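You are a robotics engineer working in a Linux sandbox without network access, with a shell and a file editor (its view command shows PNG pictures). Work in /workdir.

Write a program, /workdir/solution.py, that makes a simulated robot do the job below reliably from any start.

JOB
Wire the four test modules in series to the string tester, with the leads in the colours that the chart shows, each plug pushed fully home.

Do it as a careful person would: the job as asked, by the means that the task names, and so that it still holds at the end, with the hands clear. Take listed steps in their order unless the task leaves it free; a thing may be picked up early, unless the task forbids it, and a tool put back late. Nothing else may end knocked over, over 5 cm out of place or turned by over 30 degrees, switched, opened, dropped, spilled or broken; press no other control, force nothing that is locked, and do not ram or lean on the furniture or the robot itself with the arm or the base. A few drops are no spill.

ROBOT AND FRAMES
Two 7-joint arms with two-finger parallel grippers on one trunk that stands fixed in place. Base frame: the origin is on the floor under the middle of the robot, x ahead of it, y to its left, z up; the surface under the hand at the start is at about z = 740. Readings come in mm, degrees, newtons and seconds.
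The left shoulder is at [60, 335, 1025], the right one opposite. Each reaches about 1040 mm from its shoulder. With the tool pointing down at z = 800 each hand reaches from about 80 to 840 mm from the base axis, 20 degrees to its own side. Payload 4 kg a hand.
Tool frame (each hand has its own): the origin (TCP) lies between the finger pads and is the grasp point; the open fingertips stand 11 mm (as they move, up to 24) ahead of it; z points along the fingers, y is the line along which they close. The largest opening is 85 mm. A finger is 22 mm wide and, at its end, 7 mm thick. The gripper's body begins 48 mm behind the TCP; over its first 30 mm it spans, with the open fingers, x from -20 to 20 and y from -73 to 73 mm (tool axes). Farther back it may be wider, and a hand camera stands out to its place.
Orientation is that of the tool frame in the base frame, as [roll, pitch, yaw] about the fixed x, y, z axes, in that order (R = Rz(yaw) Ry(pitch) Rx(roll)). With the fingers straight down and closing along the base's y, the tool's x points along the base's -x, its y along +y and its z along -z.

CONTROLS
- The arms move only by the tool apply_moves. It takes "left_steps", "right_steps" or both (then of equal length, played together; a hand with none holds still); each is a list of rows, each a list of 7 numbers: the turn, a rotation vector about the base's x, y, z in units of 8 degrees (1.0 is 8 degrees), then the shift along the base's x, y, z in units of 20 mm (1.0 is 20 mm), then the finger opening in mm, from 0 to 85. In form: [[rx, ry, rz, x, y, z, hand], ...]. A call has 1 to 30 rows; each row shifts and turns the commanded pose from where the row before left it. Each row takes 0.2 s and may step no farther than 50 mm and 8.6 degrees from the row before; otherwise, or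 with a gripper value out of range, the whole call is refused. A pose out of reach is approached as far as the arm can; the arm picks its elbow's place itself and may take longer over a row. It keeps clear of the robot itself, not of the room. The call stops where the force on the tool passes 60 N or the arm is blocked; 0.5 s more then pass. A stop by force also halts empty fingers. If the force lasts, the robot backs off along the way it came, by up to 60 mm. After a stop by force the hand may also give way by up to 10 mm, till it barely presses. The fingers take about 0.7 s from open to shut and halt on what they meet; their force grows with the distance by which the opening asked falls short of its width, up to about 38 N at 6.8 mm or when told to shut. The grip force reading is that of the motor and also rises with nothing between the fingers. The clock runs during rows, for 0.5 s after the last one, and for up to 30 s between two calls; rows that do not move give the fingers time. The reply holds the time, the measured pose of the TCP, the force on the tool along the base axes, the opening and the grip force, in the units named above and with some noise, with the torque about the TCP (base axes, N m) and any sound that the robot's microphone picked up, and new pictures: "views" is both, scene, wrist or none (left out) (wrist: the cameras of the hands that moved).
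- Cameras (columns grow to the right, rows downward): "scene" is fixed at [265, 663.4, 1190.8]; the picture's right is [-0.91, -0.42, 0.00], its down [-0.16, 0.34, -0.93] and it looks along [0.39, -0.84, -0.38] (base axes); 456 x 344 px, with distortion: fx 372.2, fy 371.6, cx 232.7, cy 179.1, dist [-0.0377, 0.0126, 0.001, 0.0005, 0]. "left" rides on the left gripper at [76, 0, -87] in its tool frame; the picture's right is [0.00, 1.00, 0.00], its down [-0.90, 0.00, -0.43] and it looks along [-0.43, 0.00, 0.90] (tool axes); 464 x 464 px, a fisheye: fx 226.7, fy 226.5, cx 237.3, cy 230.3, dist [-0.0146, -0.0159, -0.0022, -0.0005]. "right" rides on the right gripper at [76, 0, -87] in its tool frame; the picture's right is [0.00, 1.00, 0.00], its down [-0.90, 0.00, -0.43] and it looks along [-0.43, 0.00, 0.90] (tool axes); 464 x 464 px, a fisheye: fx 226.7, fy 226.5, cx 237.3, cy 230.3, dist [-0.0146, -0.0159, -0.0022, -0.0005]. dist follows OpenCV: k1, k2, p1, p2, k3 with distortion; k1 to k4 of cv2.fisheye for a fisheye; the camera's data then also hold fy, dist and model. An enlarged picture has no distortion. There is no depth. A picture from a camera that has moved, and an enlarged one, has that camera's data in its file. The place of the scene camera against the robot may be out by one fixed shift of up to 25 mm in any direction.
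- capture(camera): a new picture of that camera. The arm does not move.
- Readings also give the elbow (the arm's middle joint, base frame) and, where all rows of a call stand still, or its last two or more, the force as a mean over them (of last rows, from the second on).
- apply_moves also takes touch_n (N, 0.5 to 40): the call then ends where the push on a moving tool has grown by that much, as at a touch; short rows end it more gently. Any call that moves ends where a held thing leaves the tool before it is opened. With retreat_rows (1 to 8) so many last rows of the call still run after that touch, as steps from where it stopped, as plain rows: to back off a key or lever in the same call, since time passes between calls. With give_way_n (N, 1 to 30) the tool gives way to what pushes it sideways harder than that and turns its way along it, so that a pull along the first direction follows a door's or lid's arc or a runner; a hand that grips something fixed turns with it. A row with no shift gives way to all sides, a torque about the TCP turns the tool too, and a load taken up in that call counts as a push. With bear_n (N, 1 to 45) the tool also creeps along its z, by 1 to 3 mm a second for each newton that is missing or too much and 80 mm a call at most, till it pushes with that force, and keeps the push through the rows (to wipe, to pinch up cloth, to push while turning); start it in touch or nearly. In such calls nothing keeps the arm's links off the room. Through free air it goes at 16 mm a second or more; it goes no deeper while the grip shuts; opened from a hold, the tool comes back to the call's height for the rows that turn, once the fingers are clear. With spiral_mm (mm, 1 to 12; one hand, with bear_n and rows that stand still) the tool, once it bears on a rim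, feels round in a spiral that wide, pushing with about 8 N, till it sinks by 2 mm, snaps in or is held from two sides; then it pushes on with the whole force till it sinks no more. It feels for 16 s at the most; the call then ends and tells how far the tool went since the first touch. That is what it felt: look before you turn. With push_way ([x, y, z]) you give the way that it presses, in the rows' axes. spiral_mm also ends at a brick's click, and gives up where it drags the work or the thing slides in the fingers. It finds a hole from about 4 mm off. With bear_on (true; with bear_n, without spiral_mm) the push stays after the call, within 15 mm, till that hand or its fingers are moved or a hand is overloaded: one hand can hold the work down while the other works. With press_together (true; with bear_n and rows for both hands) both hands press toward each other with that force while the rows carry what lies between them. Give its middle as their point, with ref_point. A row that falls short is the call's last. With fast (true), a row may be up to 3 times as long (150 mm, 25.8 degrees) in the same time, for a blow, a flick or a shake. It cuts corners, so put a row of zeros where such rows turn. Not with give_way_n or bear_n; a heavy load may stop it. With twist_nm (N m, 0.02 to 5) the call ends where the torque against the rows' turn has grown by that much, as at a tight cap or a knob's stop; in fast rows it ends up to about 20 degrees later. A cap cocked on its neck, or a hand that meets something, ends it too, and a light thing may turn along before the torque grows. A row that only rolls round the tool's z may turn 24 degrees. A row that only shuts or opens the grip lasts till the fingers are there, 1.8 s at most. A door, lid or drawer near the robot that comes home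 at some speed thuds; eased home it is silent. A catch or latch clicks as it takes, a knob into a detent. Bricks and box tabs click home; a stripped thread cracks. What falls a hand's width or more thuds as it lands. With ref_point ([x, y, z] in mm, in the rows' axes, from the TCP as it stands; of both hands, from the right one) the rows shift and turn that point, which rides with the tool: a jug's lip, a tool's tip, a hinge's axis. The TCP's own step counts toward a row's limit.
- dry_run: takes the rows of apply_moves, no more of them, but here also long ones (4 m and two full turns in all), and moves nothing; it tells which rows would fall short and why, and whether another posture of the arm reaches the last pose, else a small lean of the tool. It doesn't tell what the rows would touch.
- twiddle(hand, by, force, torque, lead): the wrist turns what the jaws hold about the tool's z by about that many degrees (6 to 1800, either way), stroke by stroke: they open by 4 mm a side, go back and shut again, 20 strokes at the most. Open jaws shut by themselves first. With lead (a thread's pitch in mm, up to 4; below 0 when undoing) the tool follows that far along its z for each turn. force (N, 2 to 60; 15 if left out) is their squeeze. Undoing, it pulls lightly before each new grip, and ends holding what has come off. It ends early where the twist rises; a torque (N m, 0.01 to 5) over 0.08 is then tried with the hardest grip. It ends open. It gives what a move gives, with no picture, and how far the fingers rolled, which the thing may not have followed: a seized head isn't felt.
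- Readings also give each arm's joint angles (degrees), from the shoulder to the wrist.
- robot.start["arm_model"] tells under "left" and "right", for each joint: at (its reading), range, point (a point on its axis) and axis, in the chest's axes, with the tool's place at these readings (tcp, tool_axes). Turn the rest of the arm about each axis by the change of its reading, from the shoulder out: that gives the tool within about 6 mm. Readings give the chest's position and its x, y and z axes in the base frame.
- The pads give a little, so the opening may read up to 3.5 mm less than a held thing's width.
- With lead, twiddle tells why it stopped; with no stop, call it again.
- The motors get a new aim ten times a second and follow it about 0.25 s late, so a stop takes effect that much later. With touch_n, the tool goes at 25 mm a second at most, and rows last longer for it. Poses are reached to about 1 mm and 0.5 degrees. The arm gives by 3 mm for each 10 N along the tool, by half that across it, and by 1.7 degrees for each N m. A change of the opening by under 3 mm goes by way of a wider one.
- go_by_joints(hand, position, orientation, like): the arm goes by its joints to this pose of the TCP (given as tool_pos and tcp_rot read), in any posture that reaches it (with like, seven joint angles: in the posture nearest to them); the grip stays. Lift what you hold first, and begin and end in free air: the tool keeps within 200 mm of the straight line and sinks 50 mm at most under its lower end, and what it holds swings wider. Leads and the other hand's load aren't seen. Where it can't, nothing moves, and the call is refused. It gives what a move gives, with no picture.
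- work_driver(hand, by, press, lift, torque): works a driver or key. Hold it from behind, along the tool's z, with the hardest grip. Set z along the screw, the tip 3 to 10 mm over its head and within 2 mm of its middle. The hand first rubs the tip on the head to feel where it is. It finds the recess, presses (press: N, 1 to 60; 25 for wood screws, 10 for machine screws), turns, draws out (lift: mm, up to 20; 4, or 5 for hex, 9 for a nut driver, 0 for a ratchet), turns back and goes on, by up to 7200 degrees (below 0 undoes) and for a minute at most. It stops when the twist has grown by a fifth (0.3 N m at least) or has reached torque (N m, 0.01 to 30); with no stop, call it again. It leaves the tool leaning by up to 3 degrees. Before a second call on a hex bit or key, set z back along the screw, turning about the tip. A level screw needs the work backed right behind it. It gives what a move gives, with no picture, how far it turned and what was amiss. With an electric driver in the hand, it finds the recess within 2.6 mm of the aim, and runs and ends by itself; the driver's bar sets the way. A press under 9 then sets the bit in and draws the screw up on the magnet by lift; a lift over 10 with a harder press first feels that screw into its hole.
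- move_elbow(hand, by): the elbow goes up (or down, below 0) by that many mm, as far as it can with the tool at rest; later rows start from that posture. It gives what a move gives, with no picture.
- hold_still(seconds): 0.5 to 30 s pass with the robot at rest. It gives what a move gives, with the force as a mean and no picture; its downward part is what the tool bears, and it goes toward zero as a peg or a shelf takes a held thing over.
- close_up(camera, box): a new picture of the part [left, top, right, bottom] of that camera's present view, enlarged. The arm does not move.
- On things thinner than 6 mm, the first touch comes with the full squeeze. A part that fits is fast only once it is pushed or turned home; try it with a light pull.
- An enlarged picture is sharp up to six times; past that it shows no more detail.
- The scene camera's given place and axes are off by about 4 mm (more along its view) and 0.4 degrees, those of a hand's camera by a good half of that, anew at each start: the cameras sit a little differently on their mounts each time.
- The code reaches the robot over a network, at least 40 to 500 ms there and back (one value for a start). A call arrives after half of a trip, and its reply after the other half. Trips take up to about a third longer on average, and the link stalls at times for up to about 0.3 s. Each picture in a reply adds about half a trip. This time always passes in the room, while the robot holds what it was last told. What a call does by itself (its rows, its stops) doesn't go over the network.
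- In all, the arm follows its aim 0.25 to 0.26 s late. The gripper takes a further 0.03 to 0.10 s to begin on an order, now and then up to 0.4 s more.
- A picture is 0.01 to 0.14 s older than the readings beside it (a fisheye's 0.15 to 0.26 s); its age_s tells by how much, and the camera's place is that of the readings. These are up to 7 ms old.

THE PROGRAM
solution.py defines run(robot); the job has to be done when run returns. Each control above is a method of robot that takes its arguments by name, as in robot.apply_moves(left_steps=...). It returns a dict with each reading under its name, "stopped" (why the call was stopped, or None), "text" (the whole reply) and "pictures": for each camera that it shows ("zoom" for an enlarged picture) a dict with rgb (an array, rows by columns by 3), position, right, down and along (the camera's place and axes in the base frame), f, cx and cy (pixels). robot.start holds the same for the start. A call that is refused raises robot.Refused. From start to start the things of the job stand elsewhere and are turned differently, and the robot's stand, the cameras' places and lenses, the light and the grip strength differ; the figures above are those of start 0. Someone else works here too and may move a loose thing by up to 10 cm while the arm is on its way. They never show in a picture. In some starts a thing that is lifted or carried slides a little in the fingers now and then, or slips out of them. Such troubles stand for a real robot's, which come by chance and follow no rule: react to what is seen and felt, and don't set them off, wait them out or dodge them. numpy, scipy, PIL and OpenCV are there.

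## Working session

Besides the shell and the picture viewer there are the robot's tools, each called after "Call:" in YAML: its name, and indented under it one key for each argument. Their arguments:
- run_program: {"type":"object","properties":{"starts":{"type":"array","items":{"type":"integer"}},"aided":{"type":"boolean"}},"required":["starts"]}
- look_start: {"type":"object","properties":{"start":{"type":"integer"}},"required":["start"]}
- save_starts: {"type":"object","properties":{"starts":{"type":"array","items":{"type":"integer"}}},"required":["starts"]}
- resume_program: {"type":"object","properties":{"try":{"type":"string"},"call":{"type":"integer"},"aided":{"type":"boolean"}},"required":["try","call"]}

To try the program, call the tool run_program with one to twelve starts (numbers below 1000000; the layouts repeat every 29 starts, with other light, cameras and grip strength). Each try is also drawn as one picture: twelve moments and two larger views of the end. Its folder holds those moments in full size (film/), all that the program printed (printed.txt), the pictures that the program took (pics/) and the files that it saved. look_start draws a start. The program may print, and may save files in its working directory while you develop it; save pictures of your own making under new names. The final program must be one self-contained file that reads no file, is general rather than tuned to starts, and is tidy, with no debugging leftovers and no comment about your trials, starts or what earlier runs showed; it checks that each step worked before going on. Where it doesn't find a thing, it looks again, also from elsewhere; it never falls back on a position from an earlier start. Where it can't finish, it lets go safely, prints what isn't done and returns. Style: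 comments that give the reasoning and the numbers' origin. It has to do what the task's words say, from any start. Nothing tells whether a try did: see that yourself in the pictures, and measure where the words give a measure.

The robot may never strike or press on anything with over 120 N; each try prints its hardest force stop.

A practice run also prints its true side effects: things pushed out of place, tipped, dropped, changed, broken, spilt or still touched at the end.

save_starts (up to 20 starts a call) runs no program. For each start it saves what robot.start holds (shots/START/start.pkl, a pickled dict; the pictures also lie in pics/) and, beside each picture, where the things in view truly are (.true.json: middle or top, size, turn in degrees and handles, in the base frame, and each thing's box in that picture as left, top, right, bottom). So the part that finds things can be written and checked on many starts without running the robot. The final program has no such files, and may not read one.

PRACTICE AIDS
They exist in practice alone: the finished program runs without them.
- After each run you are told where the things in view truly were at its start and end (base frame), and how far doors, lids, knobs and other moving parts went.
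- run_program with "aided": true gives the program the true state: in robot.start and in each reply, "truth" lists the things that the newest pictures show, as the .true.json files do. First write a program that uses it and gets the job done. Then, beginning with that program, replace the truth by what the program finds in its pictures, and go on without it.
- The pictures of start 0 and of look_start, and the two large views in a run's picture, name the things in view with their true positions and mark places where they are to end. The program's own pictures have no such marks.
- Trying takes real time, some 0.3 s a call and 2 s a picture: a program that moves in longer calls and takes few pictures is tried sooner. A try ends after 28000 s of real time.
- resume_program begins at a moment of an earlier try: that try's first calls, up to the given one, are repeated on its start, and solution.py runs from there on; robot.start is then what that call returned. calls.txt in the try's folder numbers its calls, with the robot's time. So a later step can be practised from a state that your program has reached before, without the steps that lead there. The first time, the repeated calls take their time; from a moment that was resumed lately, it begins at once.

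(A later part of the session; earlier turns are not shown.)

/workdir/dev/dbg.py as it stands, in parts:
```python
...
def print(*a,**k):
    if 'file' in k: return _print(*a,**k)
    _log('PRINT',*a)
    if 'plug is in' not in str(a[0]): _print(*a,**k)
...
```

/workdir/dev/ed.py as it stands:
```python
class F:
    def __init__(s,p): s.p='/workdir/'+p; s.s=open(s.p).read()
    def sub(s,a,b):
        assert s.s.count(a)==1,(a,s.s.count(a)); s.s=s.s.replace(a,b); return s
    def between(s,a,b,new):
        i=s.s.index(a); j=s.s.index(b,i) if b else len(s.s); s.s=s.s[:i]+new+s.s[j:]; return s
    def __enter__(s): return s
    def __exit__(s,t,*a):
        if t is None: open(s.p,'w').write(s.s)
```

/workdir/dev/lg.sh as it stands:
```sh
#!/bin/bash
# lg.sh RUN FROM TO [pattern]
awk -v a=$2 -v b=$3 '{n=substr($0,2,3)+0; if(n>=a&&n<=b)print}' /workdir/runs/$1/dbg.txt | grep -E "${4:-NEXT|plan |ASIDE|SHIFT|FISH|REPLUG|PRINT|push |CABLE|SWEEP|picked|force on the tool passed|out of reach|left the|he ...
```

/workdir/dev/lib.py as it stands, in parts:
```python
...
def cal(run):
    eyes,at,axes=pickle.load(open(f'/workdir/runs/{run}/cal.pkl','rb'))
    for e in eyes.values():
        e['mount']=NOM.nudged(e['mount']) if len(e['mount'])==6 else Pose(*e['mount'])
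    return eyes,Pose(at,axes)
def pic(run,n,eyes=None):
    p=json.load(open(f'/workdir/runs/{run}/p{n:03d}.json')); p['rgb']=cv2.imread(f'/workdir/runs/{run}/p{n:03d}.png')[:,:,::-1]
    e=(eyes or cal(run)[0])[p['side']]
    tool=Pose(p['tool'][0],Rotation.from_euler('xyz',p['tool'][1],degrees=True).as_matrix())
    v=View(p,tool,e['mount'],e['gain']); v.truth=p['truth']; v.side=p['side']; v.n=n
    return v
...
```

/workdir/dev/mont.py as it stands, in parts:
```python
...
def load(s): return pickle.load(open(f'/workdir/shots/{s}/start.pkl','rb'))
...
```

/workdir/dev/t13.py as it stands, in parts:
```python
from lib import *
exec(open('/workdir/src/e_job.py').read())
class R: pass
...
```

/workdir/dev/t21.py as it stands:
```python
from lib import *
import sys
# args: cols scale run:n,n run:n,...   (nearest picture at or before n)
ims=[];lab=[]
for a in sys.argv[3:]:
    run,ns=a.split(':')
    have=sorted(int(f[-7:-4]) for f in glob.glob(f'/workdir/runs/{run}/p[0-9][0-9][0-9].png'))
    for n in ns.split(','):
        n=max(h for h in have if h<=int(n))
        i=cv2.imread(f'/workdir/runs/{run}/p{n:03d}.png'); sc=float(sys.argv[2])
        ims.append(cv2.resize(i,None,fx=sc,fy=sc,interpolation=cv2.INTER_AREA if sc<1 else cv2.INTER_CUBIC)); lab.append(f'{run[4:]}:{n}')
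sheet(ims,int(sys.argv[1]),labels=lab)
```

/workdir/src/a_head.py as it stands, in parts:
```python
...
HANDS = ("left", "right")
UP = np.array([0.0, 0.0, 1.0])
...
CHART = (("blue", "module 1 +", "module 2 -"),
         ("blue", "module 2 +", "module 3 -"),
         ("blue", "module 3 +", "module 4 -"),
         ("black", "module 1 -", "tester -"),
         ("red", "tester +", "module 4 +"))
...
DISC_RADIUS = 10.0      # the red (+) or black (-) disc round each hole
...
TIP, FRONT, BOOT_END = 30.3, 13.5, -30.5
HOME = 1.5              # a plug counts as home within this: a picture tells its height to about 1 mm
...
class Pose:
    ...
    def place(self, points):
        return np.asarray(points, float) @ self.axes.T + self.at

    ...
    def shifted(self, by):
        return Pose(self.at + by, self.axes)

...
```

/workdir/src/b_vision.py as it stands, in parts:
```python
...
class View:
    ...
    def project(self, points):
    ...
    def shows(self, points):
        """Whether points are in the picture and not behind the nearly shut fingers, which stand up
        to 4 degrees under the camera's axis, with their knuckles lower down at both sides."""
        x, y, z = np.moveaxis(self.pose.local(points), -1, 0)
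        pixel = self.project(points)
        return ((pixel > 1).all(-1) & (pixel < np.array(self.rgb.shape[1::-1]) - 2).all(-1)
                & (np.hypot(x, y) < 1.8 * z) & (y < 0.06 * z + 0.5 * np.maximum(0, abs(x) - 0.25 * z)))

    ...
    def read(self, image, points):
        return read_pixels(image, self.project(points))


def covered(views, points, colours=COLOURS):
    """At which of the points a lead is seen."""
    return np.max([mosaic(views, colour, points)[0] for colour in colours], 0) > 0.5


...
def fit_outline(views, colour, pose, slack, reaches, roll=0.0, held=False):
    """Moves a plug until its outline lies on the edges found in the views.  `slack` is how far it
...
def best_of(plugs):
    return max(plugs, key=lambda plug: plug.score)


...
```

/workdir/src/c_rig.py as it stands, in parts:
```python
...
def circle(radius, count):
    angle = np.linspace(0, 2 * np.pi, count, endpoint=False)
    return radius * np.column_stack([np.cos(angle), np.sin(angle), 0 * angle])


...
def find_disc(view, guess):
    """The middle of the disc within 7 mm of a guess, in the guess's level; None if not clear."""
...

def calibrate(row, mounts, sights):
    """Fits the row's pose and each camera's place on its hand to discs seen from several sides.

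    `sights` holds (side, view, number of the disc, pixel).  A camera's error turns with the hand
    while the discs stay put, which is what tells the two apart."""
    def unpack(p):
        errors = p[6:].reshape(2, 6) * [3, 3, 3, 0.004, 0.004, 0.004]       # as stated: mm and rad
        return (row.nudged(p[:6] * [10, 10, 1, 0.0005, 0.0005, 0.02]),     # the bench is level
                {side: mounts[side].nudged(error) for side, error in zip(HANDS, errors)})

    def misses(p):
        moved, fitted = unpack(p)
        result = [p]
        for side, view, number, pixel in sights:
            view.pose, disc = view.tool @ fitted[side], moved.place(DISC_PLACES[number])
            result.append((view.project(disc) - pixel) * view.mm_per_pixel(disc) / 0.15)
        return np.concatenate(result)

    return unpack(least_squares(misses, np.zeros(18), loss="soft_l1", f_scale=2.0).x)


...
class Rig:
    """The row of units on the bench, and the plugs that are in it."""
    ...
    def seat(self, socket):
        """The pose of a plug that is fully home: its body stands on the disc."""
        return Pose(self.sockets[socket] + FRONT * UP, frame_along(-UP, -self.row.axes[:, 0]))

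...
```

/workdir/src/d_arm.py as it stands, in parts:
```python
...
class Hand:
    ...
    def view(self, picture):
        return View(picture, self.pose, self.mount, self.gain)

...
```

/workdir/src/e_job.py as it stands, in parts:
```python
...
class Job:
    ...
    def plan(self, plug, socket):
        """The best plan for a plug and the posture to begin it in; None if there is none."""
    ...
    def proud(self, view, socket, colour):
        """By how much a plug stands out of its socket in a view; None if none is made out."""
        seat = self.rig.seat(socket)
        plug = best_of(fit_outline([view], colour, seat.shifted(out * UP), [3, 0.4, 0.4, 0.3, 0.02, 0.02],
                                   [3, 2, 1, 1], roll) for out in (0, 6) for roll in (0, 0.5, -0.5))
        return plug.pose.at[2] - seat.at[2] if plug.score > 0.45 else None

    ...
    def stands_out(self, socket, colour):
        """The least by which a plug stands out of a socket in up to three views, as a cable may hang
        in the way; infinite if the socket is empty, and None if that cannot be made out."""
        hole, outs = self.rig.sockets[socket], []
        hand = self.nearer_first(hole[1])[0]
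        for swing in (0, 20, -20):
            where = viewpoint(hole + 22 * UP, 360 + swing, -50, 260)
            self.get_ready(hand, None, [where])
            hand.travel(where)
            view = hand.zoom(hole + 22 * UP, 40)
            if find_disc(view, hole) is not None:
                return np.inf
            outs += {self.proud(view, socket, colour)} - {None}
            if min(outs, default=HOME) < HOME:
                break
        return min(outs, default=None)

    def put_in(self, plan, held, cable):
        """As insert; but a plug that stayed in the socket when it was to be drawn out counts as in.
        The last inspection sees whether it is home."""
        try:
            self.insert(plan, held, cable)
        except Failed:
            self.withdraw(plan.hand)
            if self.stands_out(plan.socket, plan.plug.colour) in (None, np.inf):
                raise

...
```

```bash
cd /workdir; grep -vE "measure|survey" runs/022_start33/dbg.txt | sed -n 1,42p | sed 's/; the commanded.*//; s/ *[0-9]*s *[0-9]*r\]/]/' | cut -c1-190; W=170 dev/lg.sh 022_start33 40 150 "NEXT|ASIDE|SHIFT|PRINT|push |SWEEP|picked|passed|out of reach|left the|heard|proud|INSP|REPL"
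```

```text
[  4]      mv 10 [488.5, 204.5, 970.8] F [0.5, 0.4, 0.1] w 22.2
[  5]      mv 3 [488.9, -214.2, 972.2] F [0.5, 0.0, 0.2] w 22.2
[  8]      mv 4 [436.5, 265.4, 1001.3] F [0.2, -0.4, 0.3] w 22.2
[  9]      mv 10 [678.8, -133.0, 800.1] F [-0.6, -0.2, 0.0] w 22.2
[ 10]      mv 1 [678.6, -134.5, 800.5] F [-1.2, -1.7, 0.3] w 13.9
[ 11]    >> apply_moves heard: pop
[ 11]      mv 1 [678.9, -134.0, 846.9] F [-0.2, 0.4, -1.0] w 13.9
[ 12]      mv 20 [479.3, -374.2, 1178.1] F [0.1, -1.0, 0.6] w 13.9
[ 13]      mv 1 [477.7, -373.4, 1223.5] F [0.2, 0.2, 0.0] w 13.9
[ 14]      mv 11 [584.1, -134.2, 855.1] F [0.1, 1.1, -0.1] w 13.9
[ 15]   held [1.62 0.08 1.43] [-0.   -0.88  0.37] blue[ 593.6 -134.2  834.5] b-180 p-54 s1.00 err[-0.4 -0.2 -0.5]
[ 16]      mv 7 [681.1, -132.3, 823.7] F [-0.1, 0.9, -0.3] w 13.9
[ 17]      mv 2 [678.8, -134.8, 821.4] F [-0.2, -0.7, 0.7] w 13.9
[ 18]      mv 2 [677.7, -135.1, 820.5] F [0.3, 0.3, -0.1] w 13.9
[ 19]    bear from [ 697.45 -135.24  778.99]
[ 19]      mv 3 [677.8, -134.7, 799.6] F [1.1, -0.4, 0.5] w 13.9
[ 19]   push True off [-0.33  0.04 -0.8 ] tilt [ 1.51 -0.15] F [1.1, -0.4, 0.5] w 13.9 SNAP
[ 20]      mv 1 [677.7, -134.7, 799.6] F [-0.4, -0.1, 0.3] w 22.1
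[ 21]      mv 3 [636.2, -133.7, 816.2] F [0.4, 0.4, -0.2] w 22.1
[ 22]   proud module 3 - -0.4505410396470779 [[698.0, -135.0, 790.0]]
[ 23]      mv 11 [486.6, -214.6, 972.5] F [-0.4, 0.4, 0.5] w 22.1
[ 23]   REPLUG module 3 -
[ 23]   FISH blue[ 478.2 -374.8  747.2] b0 p0 s0.00 err[ -41.8 -115.8   -0.8]
[ 24]      mv 3 [437.0, 244.3, 981.8] F [-0.4, 0.1, -0.4] w 22.2
[ 25]      mv 4 [438.0, -255.7, 980.2] F [0.8, -0.2, 0.0] w 22.1
[ 27] NEXT blue[ 521.1 -258.5  747.2] b-155 p0 s0.94 err[ 1.1  0.5 -0.8] module 2 + clutter 0.00 swept 0.0
[ 28]   plan module 2 + right 66 0 [ 529. -255.  768.  385.   24.] 
[ 29]   CABLE module 2 + [-0.5  -0.87]
[ 30]      mv 9 [385.0, 524.5, 1010.6] F [-0.9, -0.6, 0.2] w 22.2
[ 31]      mv 8 [527.6, -254.5, 832.5] F [-0.1, 1.0, -0.4] w 22.1
[ 33]      mv 2 [528.0, -255.1, 785.0] F [0.2, -0.7, 0.7] w 22.1
[ 34]      mv 1 [529.0, -254.7, 768.0] F [0.3, -0.5, -0.6] w 22.1
[ 35]      mv 1 [529.3, -254.9, 768.3] F [0.5, 0.1, 0.3] w 15.9
[ 35]   picked w 15.9 err [0.49 0.38 0.26] (66, 4.5)
[ 36]      mv 1 [530.1, -254.3, 815.0] F [0.3, -0.1, -0.6] w 15.9
[ 37]      mv 9 [582.2, 126.2, 856.1] F [0.1, -0.3, -0.7] w 15.9
[ 38]   held [-0.34 -0.01  0.63] [ 0.   -0.93 -0.42] blue[593.2 126.3 835.9] b179 p-54 s0.97 err[ 0.2  0.3 -0.1]
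[ 39]      mv 6 [693.5, 125.6, 823.2] F [0.1, 0.0, -0.5] w 15.9
[ 40]    >> apply_moves stopped in row 1 (right hand): the force on the tool changed by as much as was asked
[ 40]      mv 1 [694.6, 125.6, 815.9] F [0.9, -0.2, 1.6] w 15.9
[ 41]    bear from [694.6 125.6 815.9]
[ 41]      mv 12 [638.9, 103.2, 814.9] F [1.0, 0.5, -0.4] w 15.9
[ 41]   SWEEP [-0.5 -0.9]
[ 48]   SWEEP [-0.7 -0.7]
[ 56]    >> apply_moves the right tool went since the first touch: [0.2, 0.2, -7.0] | heard: snap | stopped in row 3 (right hand): it sank and bears again, or is held fro
[ 56]   push True off [ 0.21 -0.31 -0.64] F [0.0, 0.8, 0.5] w 15.9 SNAP
[ 59]   proud module 2 + -0.8323112958582897 [[698.0, 125.0, 790.0]]
[ 62]   proud module 4 - -1.2225057979228495 [[698.0, -325.0, 790.0]]
[ 64]   proud module 4 + -0.4292781487154116 [[698.0, -275.0, 790.0]]
[ 66] INSPECT False
[ 71] NEXT blue[ 717.6 -179.7  752. ] b-168 p21 s0.87 err[ 19.6   4.3 -38. ] module 3 + clutter 0.06 swept 0.0
[ 75] PRINT Trying again: the plug is no longer where it was seen
[ 80] NEXT blue[ 727.1 -173.1  747.2] b-164 p0 s0.93 err[ 29.1  10.9 -42.8] module 3 + clutter 0.10 swept 0.0
[ 84] PRINT Trying again: the plug is no longer where it was seen
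[ 90] NEXT blue[ 704.3 -186.   771. ] b175 p-88 s0.76 err[  6.3  -2.  -19. ] module 3 + clutter 0.52 swept 0.0
[104]   SHIFT [ 696. -184.  826.  342.    0.] [ 590. -108.  763.  282.  -30.]
[104]   ASIDE blue[ 699.6 -185.2  780.4] b-18 p-83 s0.70 err[  1.6  -0.2 -13.6] -> blue[ 597.9 -143.1  747.2] b0 p0 s0.00 err[-100.1   -8.1  -42.8]
[108] NEXT blue[ 709.  -183.3  772.9] b177 p-84 s0.86 err[ 11.    1.7 -21.1] module 3 + clutter 0.46 swept 0.0
[112] PRINT Trying again: the plug is no longer where it was seen
[117] NEXT blue[ 728.9 -172.9  747.2] b-166 p0 s0.87 err[ 30.9  12.1 -46.8] module 3 + clutter 0.14 swept 0.0
[121] PRINT Trying again: the plug is no longer where it was seen
[127] NEXT blue[ 710.1 -188.4  761.6] b163 p40 s0.77 err[ 12.1  -3.4 -32.4] module 3 + clutter 0.54 swept 0.0
[132] PRINT Trying again: the plug is no longer where it was seen
[136] NEXT blue[ 707.6 -183.1  774.7] b175 p-86 s0.86 err[  9.6   1.9 -19.3] module 3 + clutter 0.45 swept 0.0
[140] PRINT Trying again: the plug is no longer where it was seen
[145] NEXT blue[ 729.  -173.1  747.2] b-166 p0 s0.87 err[ 31.   11.9 -46.8] module 3 + clutter 0.10 swept 0.0
[149] PRINT Trying again: the plug is no longer where it was seen
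```

```bash
cd /workdir/dev; python3 t21.py 4 0.75 022_start33:64,66,27,108
```

```text
(no output)
```

View /workdir/view/a.png

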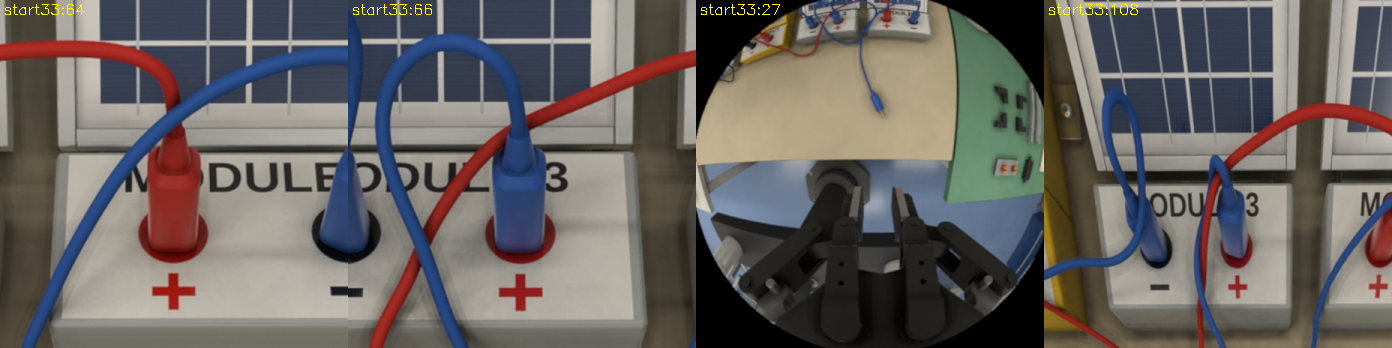

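```bash
cd /workdir/dev; cat lib.py | head -60; cat t22.py | head -30; nproc
```

```text
import sys,glob,json,pickle,re,os
sys.path.insert(0,'/workdir/dev')
for f in sorted(glob.glob('/workdir/src/[a-y]_*.py')): exec(compile(open(f).read(),f,'exec'))
from geo import load,truth,loadpic
np.set_printoptions(precision=2,suppress=True,linewidth=200)
def eye0(): return {'mount':np.zeros(6),'gain':np.ones(3)}
def draw(view,poses,sc=2,parts=('body','boot','pin')):
    im=cv2.resize(np.clip(view.rgb,0,255).astype(np.uint8)[:,:,::-1],None,fx=sc,fy=sc,interpolation=cv2.INTER_CUBIC)
    for pose in poses:
        pts,_=outline(view,pose,parts)
        for u,v in (view.project(pose.place(pts))+.5)*sc-.5: cv2.circle(im,(int(u*8),int(v*8)),9,(0,255,0),-1,cv2.LINE_AA,3)
    return im
NOM=Pose([76,0,-87],Rotation.from_rotvec(np.radians([-19.95,-19.95,88.43])).as_matrix())
def cal(run):
    eyes,at,axes=pickle.load(open(f'/workdir/runs/{run}/cal.pkl','rb'))
    for e in eyes.values():
        e['mount']=NOM.nudged(e['mount']) if len(e['mount'])==6 else Pose(*e['mount'])
    return eyes,Pose(at,axes)
def pic(run,n,eyes=None):
    p=json.load(open(f'/workdir/runs/{run}/p{n:03d}.json')); p['rgb']=cv2.imread(f'/workdir/runs/{run}/p{n:03d}.png')[:,:,::-1]
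    e=(eyes or cal(run)[0])[p['side']]
    tool=Pose(p['tool'][0],Rotation.from_euler('xyz',p['tool'][1],degrees=True).as_matrix())
    v=View(p,tool,e['mount'],e['gain']); v.truth=p['truth']; v.side=p['side']; v.n=n
    return v
def sheet(ims,cols,out='/workdir/view/a.png',labels=None):
    H=max(i.shape[0] for i in ims);W=max(i.shape[1] for i in ims); rows=(len(ims)+cols-1)//cols
    M=np.zeros((rows*H,cols*W,3),np.uint8)
    for k,i in enumerate(ims):
        i=i.copy()
        if labels: cv2.putText(i,str(labels[k]),(3,14),0,0.5,(0,255,255),1)
        M[k//cols*H:k//cols*H+i.shape[0],k%cols*W:k%cols*W+i.shape[1]]=i
    cv2.imwrite(out,M)
def logs(run,key):
    return [(int(l[1:4]),l) for l in open(f'/workdir/runs/{run}/dbg.txt') if key in l]

from lib import *
ims=[]
for s in range(29):
    T=truth(s)
    im=np.full((150,400,3),200,np.uint8)
    te=[t for t in T if 'tester' in t['name'] and 'lead' not in t['name']]
    if s==0: print([(t['name'],t.get('centre') or t.get('top')) for t in T if 'plug' not in t['name']])
    c=np.array(te[0].get('centre') or te[0].get('top'))
    X=698 if c[0]<760 else 748
    f=lambda p:(int(200-(p[1]-c[1])/2.5),int(20+(X-p[0])/2.5))
    cv2.rectangle(im,f((X+30,c[1]+360)),f((X-30,c[1]-360)),(255,255,255),-1)
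    cur=None
    for t in T:
        col={'blu':(255,0,0),'bla':(0,0,0),'red':(0,0,255)}.get(t['name'][:3])
        if col is None: continue
        if 'lead' in t['name']: cur=t['centre']
        elif 'plug' in t['name']:
            cv2.circle(im,f(t['centre']),3,col,-1)
            if cur: cv2.line(im,f(t['centre']),f(cur),col,1)
    cv2.putText(im,f'{s} X{X} Y{c[1]:.0f}',(2,146),0,0.4,(0,90,0),1)
    ims.append(im)
sheet(ims,4)
2
```

```bash
cd /workdir/dev; cat > t24.py <<'E'
from lib import *
res={True:[],False:[]}
for run in sorted(os.listdir('/workdir/runs')):
    if not run.startswith('019'): continue
    eyes,row=cal(run); rig=Rig(row,np.array([1,0,0,1,0,1,0,1,1,0.]))
    col={s:l[0] for l in CHART for s in l[1:]}
    for f in sorted(glob.glob(f'/workdir/runs/{run}/p[0-9][0-9][0-9].json')):
        n=int(f[-8:-5]); j=json.load(open(f))
        if j.get('model')=='fisheye' or n<24 or j['side'] not in HANDS: continue
        v=None
        for s,h in rig.sockets.items():
            tool=np.array(j['position'])
            d=np.linalg.norm(tool-h)
            if d>330 or abs(tool[1]-h[1])>110 or not 0.45<(tool[2]-h[2])/d<0.92: continue
            v=v or pic(run,n,eyes); seat=rig.seat(s)
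            px=v.project(seat.place([[-30,0,0],[14,0,0]]))
            if (px<10).any() or (px>454).any() or not v.shows(seat.at): continue
            there=any('plug' in t['name'] and np.linalg.norm(np.array(t['centre'])-seat.at)<5 for t in j['truth'])
            cov=covered([v],seat.place([[a,t,0] for a in range(-16,3,2) for t in (-4,0,4)]),[col[s]]).mean()
            sc=best_of(fit_outline([v],col[s],seat.shifted(o*UP),[3,.4,.4,.3,.02,.02],[3,2,1,1],r) for o in (0,6) for r in (0,.5,-.5)).score
            res[there].append((cov,sc,run,n,s))
for k in res:
    a=np.array([r[:2] for r in res[k]]); print(k,len(a),np.percentile(a,[0,2,10,50,90,98,100],axis=0).T)
print(sorted(res[True])[:6]); print(sorted(res[True],key=lambda r:r[1])[:6]); print(sorted(res[False])[-5:]); print(sorted(res[False],key=lambda r:r[1])[-5:])
E
timeout 560 python3 t24.py 2>&1 | sed 's/np.float64//g; s/\([0-9]\.[0-9][0-9]\)[0-9]*/\1/g'
```

```text
True 165 [[0.27 0.67 1.   1.   1.   1.   1.  ]
 [0.39 0.5  0.68 0.91 1.   1.   1.  ]]
False 75 [[0.   0.   0.   0.   0.4  0.47 0.47]
 [0.   0.   0.   0.03 0.29 0.37 0.39]]
[((0.26), (0.48), '019_start39', 262, 'tester -'), ((0.5), (0.39), '019_start39', 259, 'tester -'), ((0.63), (0.87), '019_start39', 250, 'module 3 +'), ((0.66), (0.56), '019_start42', 388, 'tester -'), ((0.66), (0.73), '019_start39', 266, 'module 2 -'), ((0.73), (0.77), '019_start39', 172, 'module 2 -')]
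[((0.5), (0.39), '019_start39', 259, 'tester -'), ((1.0), (0.41), '019_start40', 376, 'tester -'), ((1.0), (0.45), '019_start37', 269, 'tester -'), ((0.26), (0.48), '019_start39', 262, 'tester -'), ((1.0), (0.52), '019_start40', 374, 'tester -'), ((1.0), (0.54), '019_start42', 355, 'module 1 -')]
[((0.46), (0.25), '019_start33', 90, 'module 1 -'), ((0.46), (0.27), '019_start44', 52, 'module 1 -'), ((0.46), (0.34), '019_start33', 50, 'module 1 -'), ((0.46), (0.36), '019_start43', 86, 'module 1 -'), ((0.46), (0.38), '019_start39', 89, 'module 1 -')]
[((0.46), (0.34), '019_start33', 50, 'module 1 -'), ((0.26), (0.35), '019_start40', 49, 'module 1 -'), ((0.46), (0.36), '019_start43', 86, 'module 1 -'), ((0.3), (0.37), '019_start37', 49, 'module 1 -'), ((0.46), (0.38), '019_start39', 89, 'module 1 -')]
```

```bash
cd /workdir/dev; sed -i 's/cov=covered.*/pts=seat.place([[a,t,0] for a in range(-16,3,2) for t in (-4,0,4)]); w=v.read(v.rgb,pts).min(-1); cov=(w<0.75*np.percentile(v.read(v.rgb,h+circle(15,24)).min(-1),85)).mean()/' t24.py; timeout 560 python3 t24.py 2>&1 | sed 's/np.float64//g; s/\([0-9]\.[0-9][0-9]\)[0-9]*/\1/g' | cut -c1-330;  python3 t21.py 4 0.75 019_start39:259,262 019_start40:376 019_start39:89
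```

```text
True 165 [[0.97 1.   1.   1.   1.   1.   1.  ]
 [0.39 0.5  0.68 0.91 1.   1.   1.  ]]
False 75 [[0.33 0.37 0.43 0.5  0.59 0.78 0.8 ]
 [0.   0.   0.   0.03 0.29 0.37 0.39]]
[((0.96), (1.0), '019_start40', 216, 'module 2 +'), ((1.0), (0.39), '019_start39', 259, 'tester -'), ((1.0), (0.41), '019_start40', 376, 'tester -'), ((1.0), (0.45), '019_start37', 269, 'tester -'), ((1.0), (0.48), '019_start39', 262, 'tester -'), ((1.0), (0.52), '019_start40', 374, 'tester -')]
[((1.0), (0.39), '019_start39', 259, 'tester -'), ((1.0), (0.41), '019_start40', 376, 'tester -'), ((1.0), (0.45), '019_start37', 269, 'tester -'), ((1.0), (0.48), '019_start39', 262, 'tester -'), ((1.0), (0.52), '019_start40', 374, 'tester -'), ((1.0), (0.54), '019_start42', 355, 'module 1 -')]
[((0.73), (0.03), '019_start37', 195, 'module 2 +'), ((0.76), (0.0), '019_start37', 152, 'module 3 +'), ((0.76), (0.04), '019_start37', 207, 'module 2 +'), ((0.8), (0.07), '019_start37', 201, 'module 2 +'), ((0.8), (0.08), '019_start40', 191, 'module 2 +')]
[((0.56), (0.34), '019_start33', 50, 'module 1 -'), ((0.56), (0.35), '019_start40', 49, 'module 1 -'), ((0.46), (0.36), '019_start43', 86, 'module 1 -'), ((0.56), (0.37), '019_start37', 49, 'module 1 -'), ((0.46), (0.38), '019_start39', 89, 'module 1 -')]
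```

View /workdir/view/a.png

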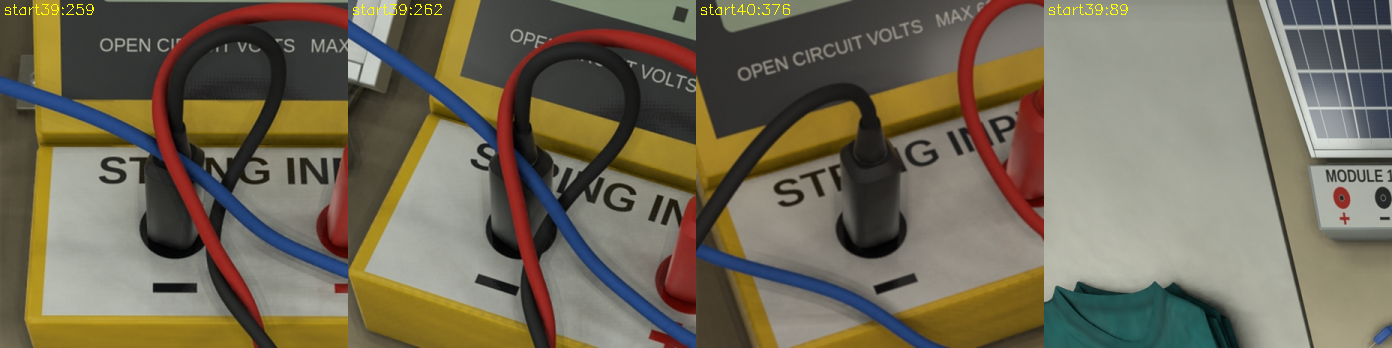

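```bash
cd /workdir/dev; python3 - <<'E'
from ed import F
with F('src/c_rig.py') as f:
    f.sub('''def calibrate(row''','''def vacant(view, seat):
    """Whether the white top of a unit shows where the body of a plug in that seat would hide it."""
    def whiteness(points):
        return view.read(view.rgb, points).min(-1)

    white = np.percentile(whiteness(seat.place([FRONT, 0, 0]) + circle(DISC_RADIUS + 5, 24)), 85)
    body = seat.place([[s, t, 0] for s in range(-16, 3, 2) for t in (-4, 0, 4)])
    return (whiteness(body) > 0.75 * white).mean() > 0.1


def calibrate(row''')
with F('src/e_job.py') as f:
    f.sub('''            if find_disc(view, hole) is not None:
                return np.inf
            outs += {self.proud(view, socket, colour)} - {None}
            if min(outs, default=HOME) < HOME:
                break
''','''            out = self.proud(view, socket, colour)
            if out is not None:
                outs.append(out)
                if out < HOME:
                    break
            elif vacant(view, self.rig.seat(socket)):
                return np.inf
''')
    f.sub('''            if self.stands_out(plan.socket, plan.plug.colour) in (None, np.inf):''','''            if self.stands_out(plan.socket, plan.plug.colour) == np.inf:''')
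    f.sub("infinite if the socket is empty, and None if that cannot be made out.","infinite if the socket is empty, and None if the plug is too hidden to measure.")
E
cd ..; python3 dev/build.py dev/dbg.py
```

```text
(no output)
```

Call:
run_program:
  starts: [43,33,45,46,47,48,49,50]
  aided: true

```text
start 43: the program ran to its end; ended at 664 s after 280 calls; force stops 0; side effects: none; picture: runs/023_start43/film.png
truly, at the start (base frame, mm): black tester lead middle [485.0, 39.0, 743.0]; black banana plug middle [499.0, 183.0, 747.0], turned 30.0 degrees; black banana plug middle [540.0, 172.0, 747.0], turned -103.0 degrees; red tester lead middle [431.0, -101.0, 742.0]; red banana plug middle [467.0, -241.0, 747.0], turned -165.0 degrees; red banana plug middle [510.0, -222.0, 747.0], turned -169.0 degrees; blue link lead middle [540.0, 189.0, 743.0]; blue banana plug middle [537.0, 312.0, 747.0], turned 117.0 degrees; blue banana plug middle [578.0, 305.0, 747.0], turned 125.0 degrees; blue link lead middle [606.0, -119.0, 743.0]; blue banana plug middle [586.0, 2.0, 747.0], turned 143.0 degrees; blue banana plug middle [628.0, 1.0, 747.0], turned 75.0 degrees; blue link lead middle [448.0, -227.0, 744.0]; blue banana plug middle [508.0, -332.0, 747.0], turned -156.0 degrees; blue banana plug middle [540.0, -308.0, 747.0], turned -150.0 degrees
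truly, at the end (base frame, mm): black tester lead middle [679.0, 112.0, 796.0]; black banana plug middle [698.0, 265.0, 790.0], turned 2.0 degrees; black banana plug middle [698.0, 20.0, 790.0], turned -1.0 degrees; red tester lead middle [680.0, -137.0, 797.0]; red banana plug middle [698.0, -274.0, 790.0], turned 179.0 degrees; red banana plug middle [698.0, -30.0, 790.0], turned 180.0 degrees; blue link lead middle [683.0, 214.0, 806.0]; blue banana plug middle [698.0, 315.0, 790.0], turned 67.0 degrees; blue banana plug middle [698.0, 175.0, 790.0], turned 2.0 degrees; blue link lead middle [696.0, -25.0, 812.0]; blue banana plug middle [698.0, -135.0, 790.0], turned -1.0 degrees; blue banana plug middle [698.0, 125.0, 790.0], turned -159.0 degrees; blue link lead middle [678.0, -218.0, 805.0]; blue banana plug middle [698.0, -325.0, 790.0], turned 180.0 degrees; blue banana plug middle [698.0, -185.0, 790.0], turned -180.0 degrees; corner cap middle [517.0, -550.0, 747.0], turned 4.0 degrees
aside
real 523

start 33: the program ran to its end; ended at 685 s after 333 calls; force stops 0; side effects: none; picture: runs/023_start33/film.png
truly, at the start (base frame, mm): black tester lead middle [550.0, 148.0, 743.0]; black banana plug middle [461.0, 260.0, 747.0], turned 36.0 degrees; black banana plug middle [495.0, 282.0, 747.0], turned 42.0 degrees; red tester lead middle [525.0, -224.0, 743.0]; red banana plug middle [491.0, -365.0, 747.0], turned 127.0 degrees; red banana plug middle [533.0, -369.0, 747.0], turned 54.0 degrees; blue link lead middle [568.0, 123.0, 745.0]; blue banana plug middle [567.0, 246.0, 747.0], turned -91.0 degrees; blue banana plug middle [608.0, 238.0, 747.0], turned 28.0 degrees; blue link lead middle [600.0, -36.0, 743.0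]; blue banana plug middle [597.0, 89.0, 747.0], turned 15.0 degrees; blue banana plug middle [638.0, 76.0, 747.0], turned 144.0 degrees; blue link lead middle [557.0, -203.0, 758.0]; blue banana plug middle [557.0, -321.0, 747.0], turned -178.0 degrees; blue banana plug middle [593.0, -318.0, 747.0], turned -157.0 degrees
truly, at the end (base frame, mm): black tester lead middle [693.0, 133.0, 810.0]; black banana plug middle [698.0, 265.0, 790.0], turned 24.0 degrees; black banana plug middle [698.0, 20.0, 790.0], turned 3.0 degrees; red tester lead middle [683.0, -126.0, 801.0]; red banana plug middle [698.0, -275.0, 790.0], turned -179.0 degrees; red banana plug middle [698.0, -30.0, 790.0], turned -179.0 degrees; blue link lead middle [695.0, 188.0, 820.0]; blue banana plug middle [698.0, 315.0, 790.0], turned 1.0 degrees; blue banana plug middle [698.0, 175.0, 790.0], turned -1.0 degrees; blue link lead middle [693.0, 2.0, 818.0]; blue banana plug middle [698.0, 125.0, 790.0], turned 70.0 degrees; blue banana plug middle [698.0, -135.0, 790.0], turned 1.0 degrees; blue link lead middle [686.0, -220.0, 804.0]; blue banana plug middle [698.0, -185.0, 790.0], turned -179.0 degrees; blue banana plug middle [698.0, -325.0, 790.0], turned -87.0 degrees; corner cap middle [517.0, -550.0, 747.0], turned 4.0 degrees
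aside
aside
real 625

start 45: the program ran to its end; ended at 591 s after 286 calls; force stops 0; side effects: none; picture: runs/023_start45/film.png
truly, at the start (base frame, mm): black tester lead middle [584.0, 205.0, 743.0]; black banana plug middle [546.0, 344.0, 747.0], turned 47.0 degrees; black banana plug middle [588.0, 349.0, 747.0], turned 144.0 degrees; red tester lead middle [564.0, -209.0, 744.0]; red banana plug middle [529.0, -347.0, 747.0], turned 155.0 degrees; red banana plug middle [570.0, -352.0, 747.0], turned 153.0 degrees; blue link lead middle [674.0, 213.0, 743.0]; blue banana plug middle [632.0, 327.0, 747.0], turned 154.0 degrees; blue banana plug middle [673.0, 337.0, 747.0], turned 149.0 degrees; blue link lead middle [603.0, -66.0, 744.0]; blue banana plug middle [624.0, 59.0, 747.0], turned -7.0 degrees; blue banana plug middle [661.0, 36.0, 747.0], turned -5.0 degrees; blue link lead middle [621.0, -125.0, 743.0]; blue banana plug middle [584.0, -241.0, 747.0], turned 137.0 degrees; blue banana plug middle [625.0, -247.0, 747.0], turned 131.0 degrees; corner cap middle [567.0, -550.0, 747.0], turned 4.0 degrees
truly, at the end (base frame, mm): black tester lead middle [734.0, 116.0, 804.0]; black banana plug middle [748.0, 265.0, 789.0], turned 0.0 degrees; black banana plug middle [748.0, 20.0, 790.0], turned -1.0 degrees; red tester lead middle [739.0, -160.0, 802.0]; red banana plug middle [748.0, -30.0, 790.0], turned -178.0 degrees; red banana plug middle [748.0, -275.0, 789.0], turned 179.0 degrees; blue link lead middle [735.0, 211.0, 800.0]; blue banana plug middle [748.0, 315.0, 790.0], turned 24.0 degrees; blue banana plug middle [748.0, 175.0, 790.0], turned 0.0 degrees; blue link lead middle [745.0, -22.0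, 815.0]; blue banana plug middle [748.0, 125.0, 790.0], turned 3.0 degrees; blue banana plug middle [748.0, -135.0, 790.0], turned -1.0 degrees; blue link lead middle [734.0, -218.0, 798.0]; blue banana plug middle [748.0, -324.0, 790.0], turned 95.0 degrees; blue banana plug middle [748.0, -185.0, 790.0], turned -179.0 degrees; corner cap middle [567.0, -550.0, 747.0], turned 4.0 degrees
real 536

start 46: the program ran to its end; ended at 1537 s after 702 calls; force stops 0; side effects: none; picture: runs/023_start46/film.png
truly, at the start (base frame, mm): black tester lead middle [538.0, 142.0, 743.0]; black banana plug middle [534.0, 286.0, 747.0], turned 33.0 degrees; black banana plug middle [576.0, 281.0, 747.0], turned 131.0 degrees; red tester lead middle [621.0, 7.0, 743.0]; red banana plug middle [535.0, -111.0, 747.0], turned 116.0 degrees; red banana plug middle [572.0, -128.0, 747.0], turned -1.0 degrees; blue link lead middle [610.0, 295.0, 743.0]; blue banana plug middle [598.0, 416.0, 747.0], turned 139.0 degrees; blue banana plug middle [640.0, 413.0, 747.0], turned 72.0 degrees; blue link lead middle [650.0, 19.0, 745.0]; blue banana plug middle [611.0, 134.0, 747.0], turned -110.0 degrees; blue banana plug middle [649.0, 142.0, 747.0], turned 164.0 degrees; blue link lead middle [615.0, -188.0, 743.0]; blue banana plug middle [629.0, -311.0, 747.0], turned 106.0 degrees; blue banana plug middle [666.0, -293.0, 747.0], turned 169.0 degrees; corner cap middle [567.0, -500.0, 747.0], turned 4.0 degrees
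truly, at the end (base frame, mm): black tester lead middle [717.0, 165.0, 789.0]; black banana plug middle [748.0, 315.0, 790.0], turned -4.0 degrees; black banana plug middle [748.0, 70.0, 790.0], turned -2.0 degrees; red tester lead middle [730.0, -70.0, 796.0]; red banana plug middle [748.0, -225.0, 790.0], turned 114.0 degrees; red banana plug middle [748.0, 20.0, 790.0], turned 180.0 degrees; blue link lead middle [736.0, 294.0, 792.0]; blue banana plug middle [748.0, 365.0, 790.0], turned 172.0 degrees; blue banana plug middle [748.0, 225.0, 790.0], turned -1.0 degrees; blue link lead middle [732.0, 29.0, 806.0]; blue banana plug middle [748.0, 175.0, 790.0], turned 23.0 degrees; blue banana plug middle [748.0, -85.0, 790.0], turned 0.0 degrees; blue link lead middle [728.0, -175.0, 801.0]; blue banana plug middle [748.0, -275.0, 790.0], turned 177.0 degrees; blue banana plug middle [748.0, -135.0, 790.0], turned -179.0 degrees; corner cap middle [567.0, -500.0, 747.0], turned 4.0 degrees
Trying again: the plug does not sit well in the fingers
Trying again: the plug is no longer where it was seen
aside
Trying again: the plug does not sit well in the fingers
Trying again: the fingers came down on something
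Trying again: the plug is no longer where it was seen
Trying again: the plug is no longer where it was seen
aside
Trying again: the plug does not sit well in the fingers
real 1592

start 47: the program ran to its end; ended at 688 s after 273 calls; force stops 0; side effects: none; picture: runs/023_start47/film.png
truly, at the start (base frame, mm): black tester lead middle [444.0, 140.0, 743.0]; black banana plug middle [485.0, 278.0, 747.0], turned 4.0 degrees; black banana plug middle [523.0, 260.0, 747.0], turned 8.0 degrees; red tester lead middle [425.0, -210.0, 742.0]; red banana plug middle [456.0, -351.0, 747.0], turned -169.0 degrees; red banana plug middle [496.0, -336.0, 747.0], turned -170.0 degrees; blue link lead middle [598.0, 94.0, 743.0]; blue banana plug middle [594.0, 192.0, 747.0], turned 179.0 degrees; blue banana plug middle [633.0, 207.0, 747.0], turned -178.0 degrees; blue link lead middle [631.0, -103.0, 743.0]; blue banana plug middle [579.0, 5.0, 747.0], turned 35.0 degrees; blue banana plug middle [618.0, 21.0, 747.0], turned 153.0 degrees; blue link lead middle [612.0, -296.0, 743.0]; blue banana plug middle [591.0, -416.0, 747.0], turned 142.0 degrees; blue banana plug middle [633.0, -416.0, 747.0], turned 138.0 degrees
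truly, at the end (base frame, mm): black tester lead middle [675.0, 72.0, 800.0]; black banana plug middle [698.0, 215.0, 790.0], turned 0.0 degrees; black banana plug middle [698.0, -30.0, 790.0], turned 0.0 degrees; red tester lead middle [682.0, -183.0, 804.0]; red banana plug middle [698.0, -325.0, 790.0], turned 180.0 degrees; red banana plug middle [698.0, -80.0, 790.0], turned 180.0 degrees; blue link lead middle [666.0, 176.0, 794.0]; blue banana plug middle [698.0, 265.0, 789.0], turned 1.0 degrees; blue banana plug middle [698.0, 125.0, 789.0], turned -21.0 degrees; blue link lead middle [700.0, -62.0, 820.0]; blue banana plug middle [698.0, 75.0, 790.0], turned -158.0 degrees; blue banana plug middle [698.0, -185.0, 790.0], turned 0.0 degrees; blue link lead middle [685.0, -269.0, 800.0]; blue banana plug middle [698.0, -374.0, 790.0], turned 158.0 degrees; blue banana plug middle [698.0, -235.0, 790.0], turned -180.0 degrees; corner cap middle [517.0, -600.0, 747.0], turned 4.0 degrees
real 519

start 48: the program ran to its end; ended at 640 s after 301 calls; force stops 0; side effects: none; picture: runs/023_start48/film.png
truly, at the start (base frame, mm): black tester lead middle [438.0, 109.0, 742.0]; black banana plug middle [479.0, 247.0, 747.0], turned -4.0 degrees; black banana plug middle [517.0, 229.0, 747.0], turned -1.0 degrees; red tester lead middle [402.0, -120.0, 734.0]; red banana plug middle [463.0, -250.0, 747.0], turned -147.0 degrees; red banana plug middle [498.0, -227.0, 747.0], turned -147.0 degrees; blue link lead middle [555.0, 160.0, 743.0]; blue banana plug middle [580.0, 280.0, 747.0], turned 120.0 degrees; blue banana plug middle [619.0, 264.0, 747.0], turned 112.0 degrees; blue link lead middle [605.0, -206.0, 743.0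]; blue banana plug middle [569.0, -89.0, 747.0], turned 155.0 degrees; blue banana plug middle [611.0, -84.0, 747.0], turned 126.0 degrees; blue link lead middle [578.0, -280.0, 745.0]; blue banana plug middle [507.0, -379.0, 747.0], turned 12.0 degrees; blue banana plug middle [545.0, -397.0, 747.0], turned -7.0 degrees; corner cap middle [517.0, -600.0, 747.0], turned 4.0 degrees
truly, at the end (base frame, mm): black tester lead middle [679.0, 68.0, 800.0]; black banana plug middle [698.0, 215.0, 790.0], turned 3.0 degrees; black banana plug middle [698.0, -30.0, 790.0], turned 1.0 degrees; red tester lead middle [678.0, -177.0, 803.0]; red banana plug middle [698.0, -325.0, 790.0], turned -180.0 degrees; red banana plug middle [698.0, -80.0, 790.0], turned 178.0 degrees; blue link lead middle [690.0, 162.0, 804.0]; blue banana plug middle [698.0, 265.0, 790.0], turned 87.0 degrees; blue banana plug middle [698.0, 125.0, 790.0], turned 0.0 degrees; blue link lead middle [679.0, -79.0, 811.0]; blue banana plug middle [698.0, 75.0, 790.0], turned 0.0 degrees; blue banana plug middle [698.0, -185.0, 790.0], turned -1.0 degrees; blue link lead middle [684.0, -271.0, 801.0]; blue banana plug middle [698.0, -374.0, 790.0], turned 93.0 degrees; blue banana plug middle [698.0, -235.0, 790.0], turned 180.0 degrees; corner cap middle [517.0, -600.0, 747.0], turned 4.0 degrees
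real 547

start 49: the program ran to its end; ended at 550 s after 274 calls; force stops 0; side effects: none; picture: runs/023_start49/film.png
truly, at the start (base frame, mm): black tester lead middle [568.0, 190.0, 743.0]; black banana plug middle [516.0, 325.0, 747.0], turned 53.0 degrees; black banana plug middle [557.0, 334.0, 747.0], turned 150.0 degrees; red tester lead middle [631.0, -138.0, 743.0]; red banana plug middle [559.0, -264.0, 747.0], turned 81.0 degrees; red banana plug middle [598.0, -279.0, 747.0], turned 57.0 degrees; blue link lead middle [659.0, 154.0, 743.0]; blue banana plug middle [616.0, 269.0, 747.0], turned 154.0 degrees; blue banana plug middle [658.0, 276.0, 747.0], turned 86.0 degrees; blue link lead middle [667.0, -112.0, 745.0]; blue banana plug middle [594.0, -18.0, 747.0], turned 68.0 degrees; blue banana plug middle [629.0, 5.0, 747.0], turned 180.0 degrees; blue link lead middle [612.0, -248.0, 747.0]; blue banana plug middle [594.0, -366.0, 747.0], turned 144.0 degrees; blue banana plug middle [636.0, -367.0, 747.0], turned 128.0 degrees
truly, at the end (base frame, mm): black tester lead middle [731.0, 113.0, 802.0]; black banana plug middle [748.0, 265.0, 790.0], turned -1.0 degrees; black banana plug middle [748.0, 20.0, 790.0], turned 0.0 degrees; red tester lead middle [738.0, -133.0, 803.0]; red banana plug middle [748.0, -275.0, 790.0], turned -179.0 degrees; red banana plug middle [748.0, -30.0, 790.0], turned 180.0 degrees; blue link lead middle [740.0, 213.0, 805.0]; blue banana plug middle [748.0, 315.0, 790.0], turned 89.0 degrees; blue banana plug middle [748.0, 175.0, 790.0], turned 0.0 degrees; blue link lead middle [735.0, -24.0, 810.0]; blue banana plug middle [748.0, 125.0, 790.0], turned 11.0 degrees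; blue banana plug middle [748.0, -135.0, 790.0], turned 1.0 degrees; blue link lead middle [724.0, -226.0, 793.0]; blue banana plug middle [748.0, -324.0, 790.0], turned 158.0 degrees; blue banana plug middle [748.0, -185.0, 790.0], turned -179.0 degrees; corner cap middle [567.0, -550.0, 747.0], turned 4.0 degrees
real 480

start 50: the program ran to its end; ended at 704 s after 288 calls; force stops 0; side effects: none; picture: runs/023_start50/film.png
truly, at the start (base frame, mm): black tester lead middle [479.0, 26.0, 743.0]; black banana plug middle [442.0, 165.0, 747.0], turned 50.0 degrees; black banana plug middle [484.0, 170.0, 747.0], turned 96.0 degrees; red tester lead middle [442.0, -103.0, 743.0]; red banana plug middle [444.0, -247.0, 747.0], turned 107.0 degrees; red banana plug middle [497.0, -240.0, 747.0], turned 60.0 degrees; blue link lead middle [540.0, 190.0, 743.0]; blue banana plug middle [513.0, 309.0, 747.0], turned 147.0 degrees; blue banana plug middle [555.0, 312.0, 747.0], turned 78.0 degrees; blue link lead middle [631.0, -53.0, 743.0]; blue banana plug middle [577.0, 53.0, 747.0], turned 165.0 degrees; blue banana plug middle [616.0, 70.0, 747.0], turned 157.0 degrees; blue link lead middle [448.0, -236.0, 743.0]; blue banana plug middle [468.0, -356.0, 747.0], turned 169.0 degrees; blue banana plug middle [508.0, -342.0, 747.0], turned 96.0 degrees; corner cap middle [517.0, -550.0, 747.0], turned 4.0 degrees
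truly, at the end (base frame, mm): black tester lead middle [680.0, 119.0, 802.0]; black banana plug middle [698.0, 265.0, 790.0], turned 0.0 degrees; black banana plug middle [698.0, 20.0, 790.0], turned 0.0 degrees; red tester lead middle [676.0, -123.0, 796.0]; red banana plug middle [698.0, -275.0, 790.0], turned 178.0 degrees; red banana plug middle [698.0, -30.0, 790.0], turned 180.0 degrees; blue link lead middle [687.0, 210.0, 800.0]; blue banana plug middle [698.0, 315.0, 790.0], turned 90.0 degrees; blue banana plug middle [698.0, 175.0, 790.0], turned 1.0 degrees; blue link lead middle [691.0, -21.0, 810.0]; blue banana plug middle [698.0, 125.0, 790.0], turned -18.0 degrees; blue banana plug middle [698.0, -135.0, 790.0], turned -1.0 degrees; blue link lead middle [682.0, -225.0, 803.0]; blue banana plug middle [698.0, -325.0, 790.0], turned 114.0 degrees; blue banana plug middle [698.0, -185.0, 790.0], turned -180.0 degrees; corner cap middle [517.0, -550.0, 747.0], turned 4.0 degrees
real 569
```

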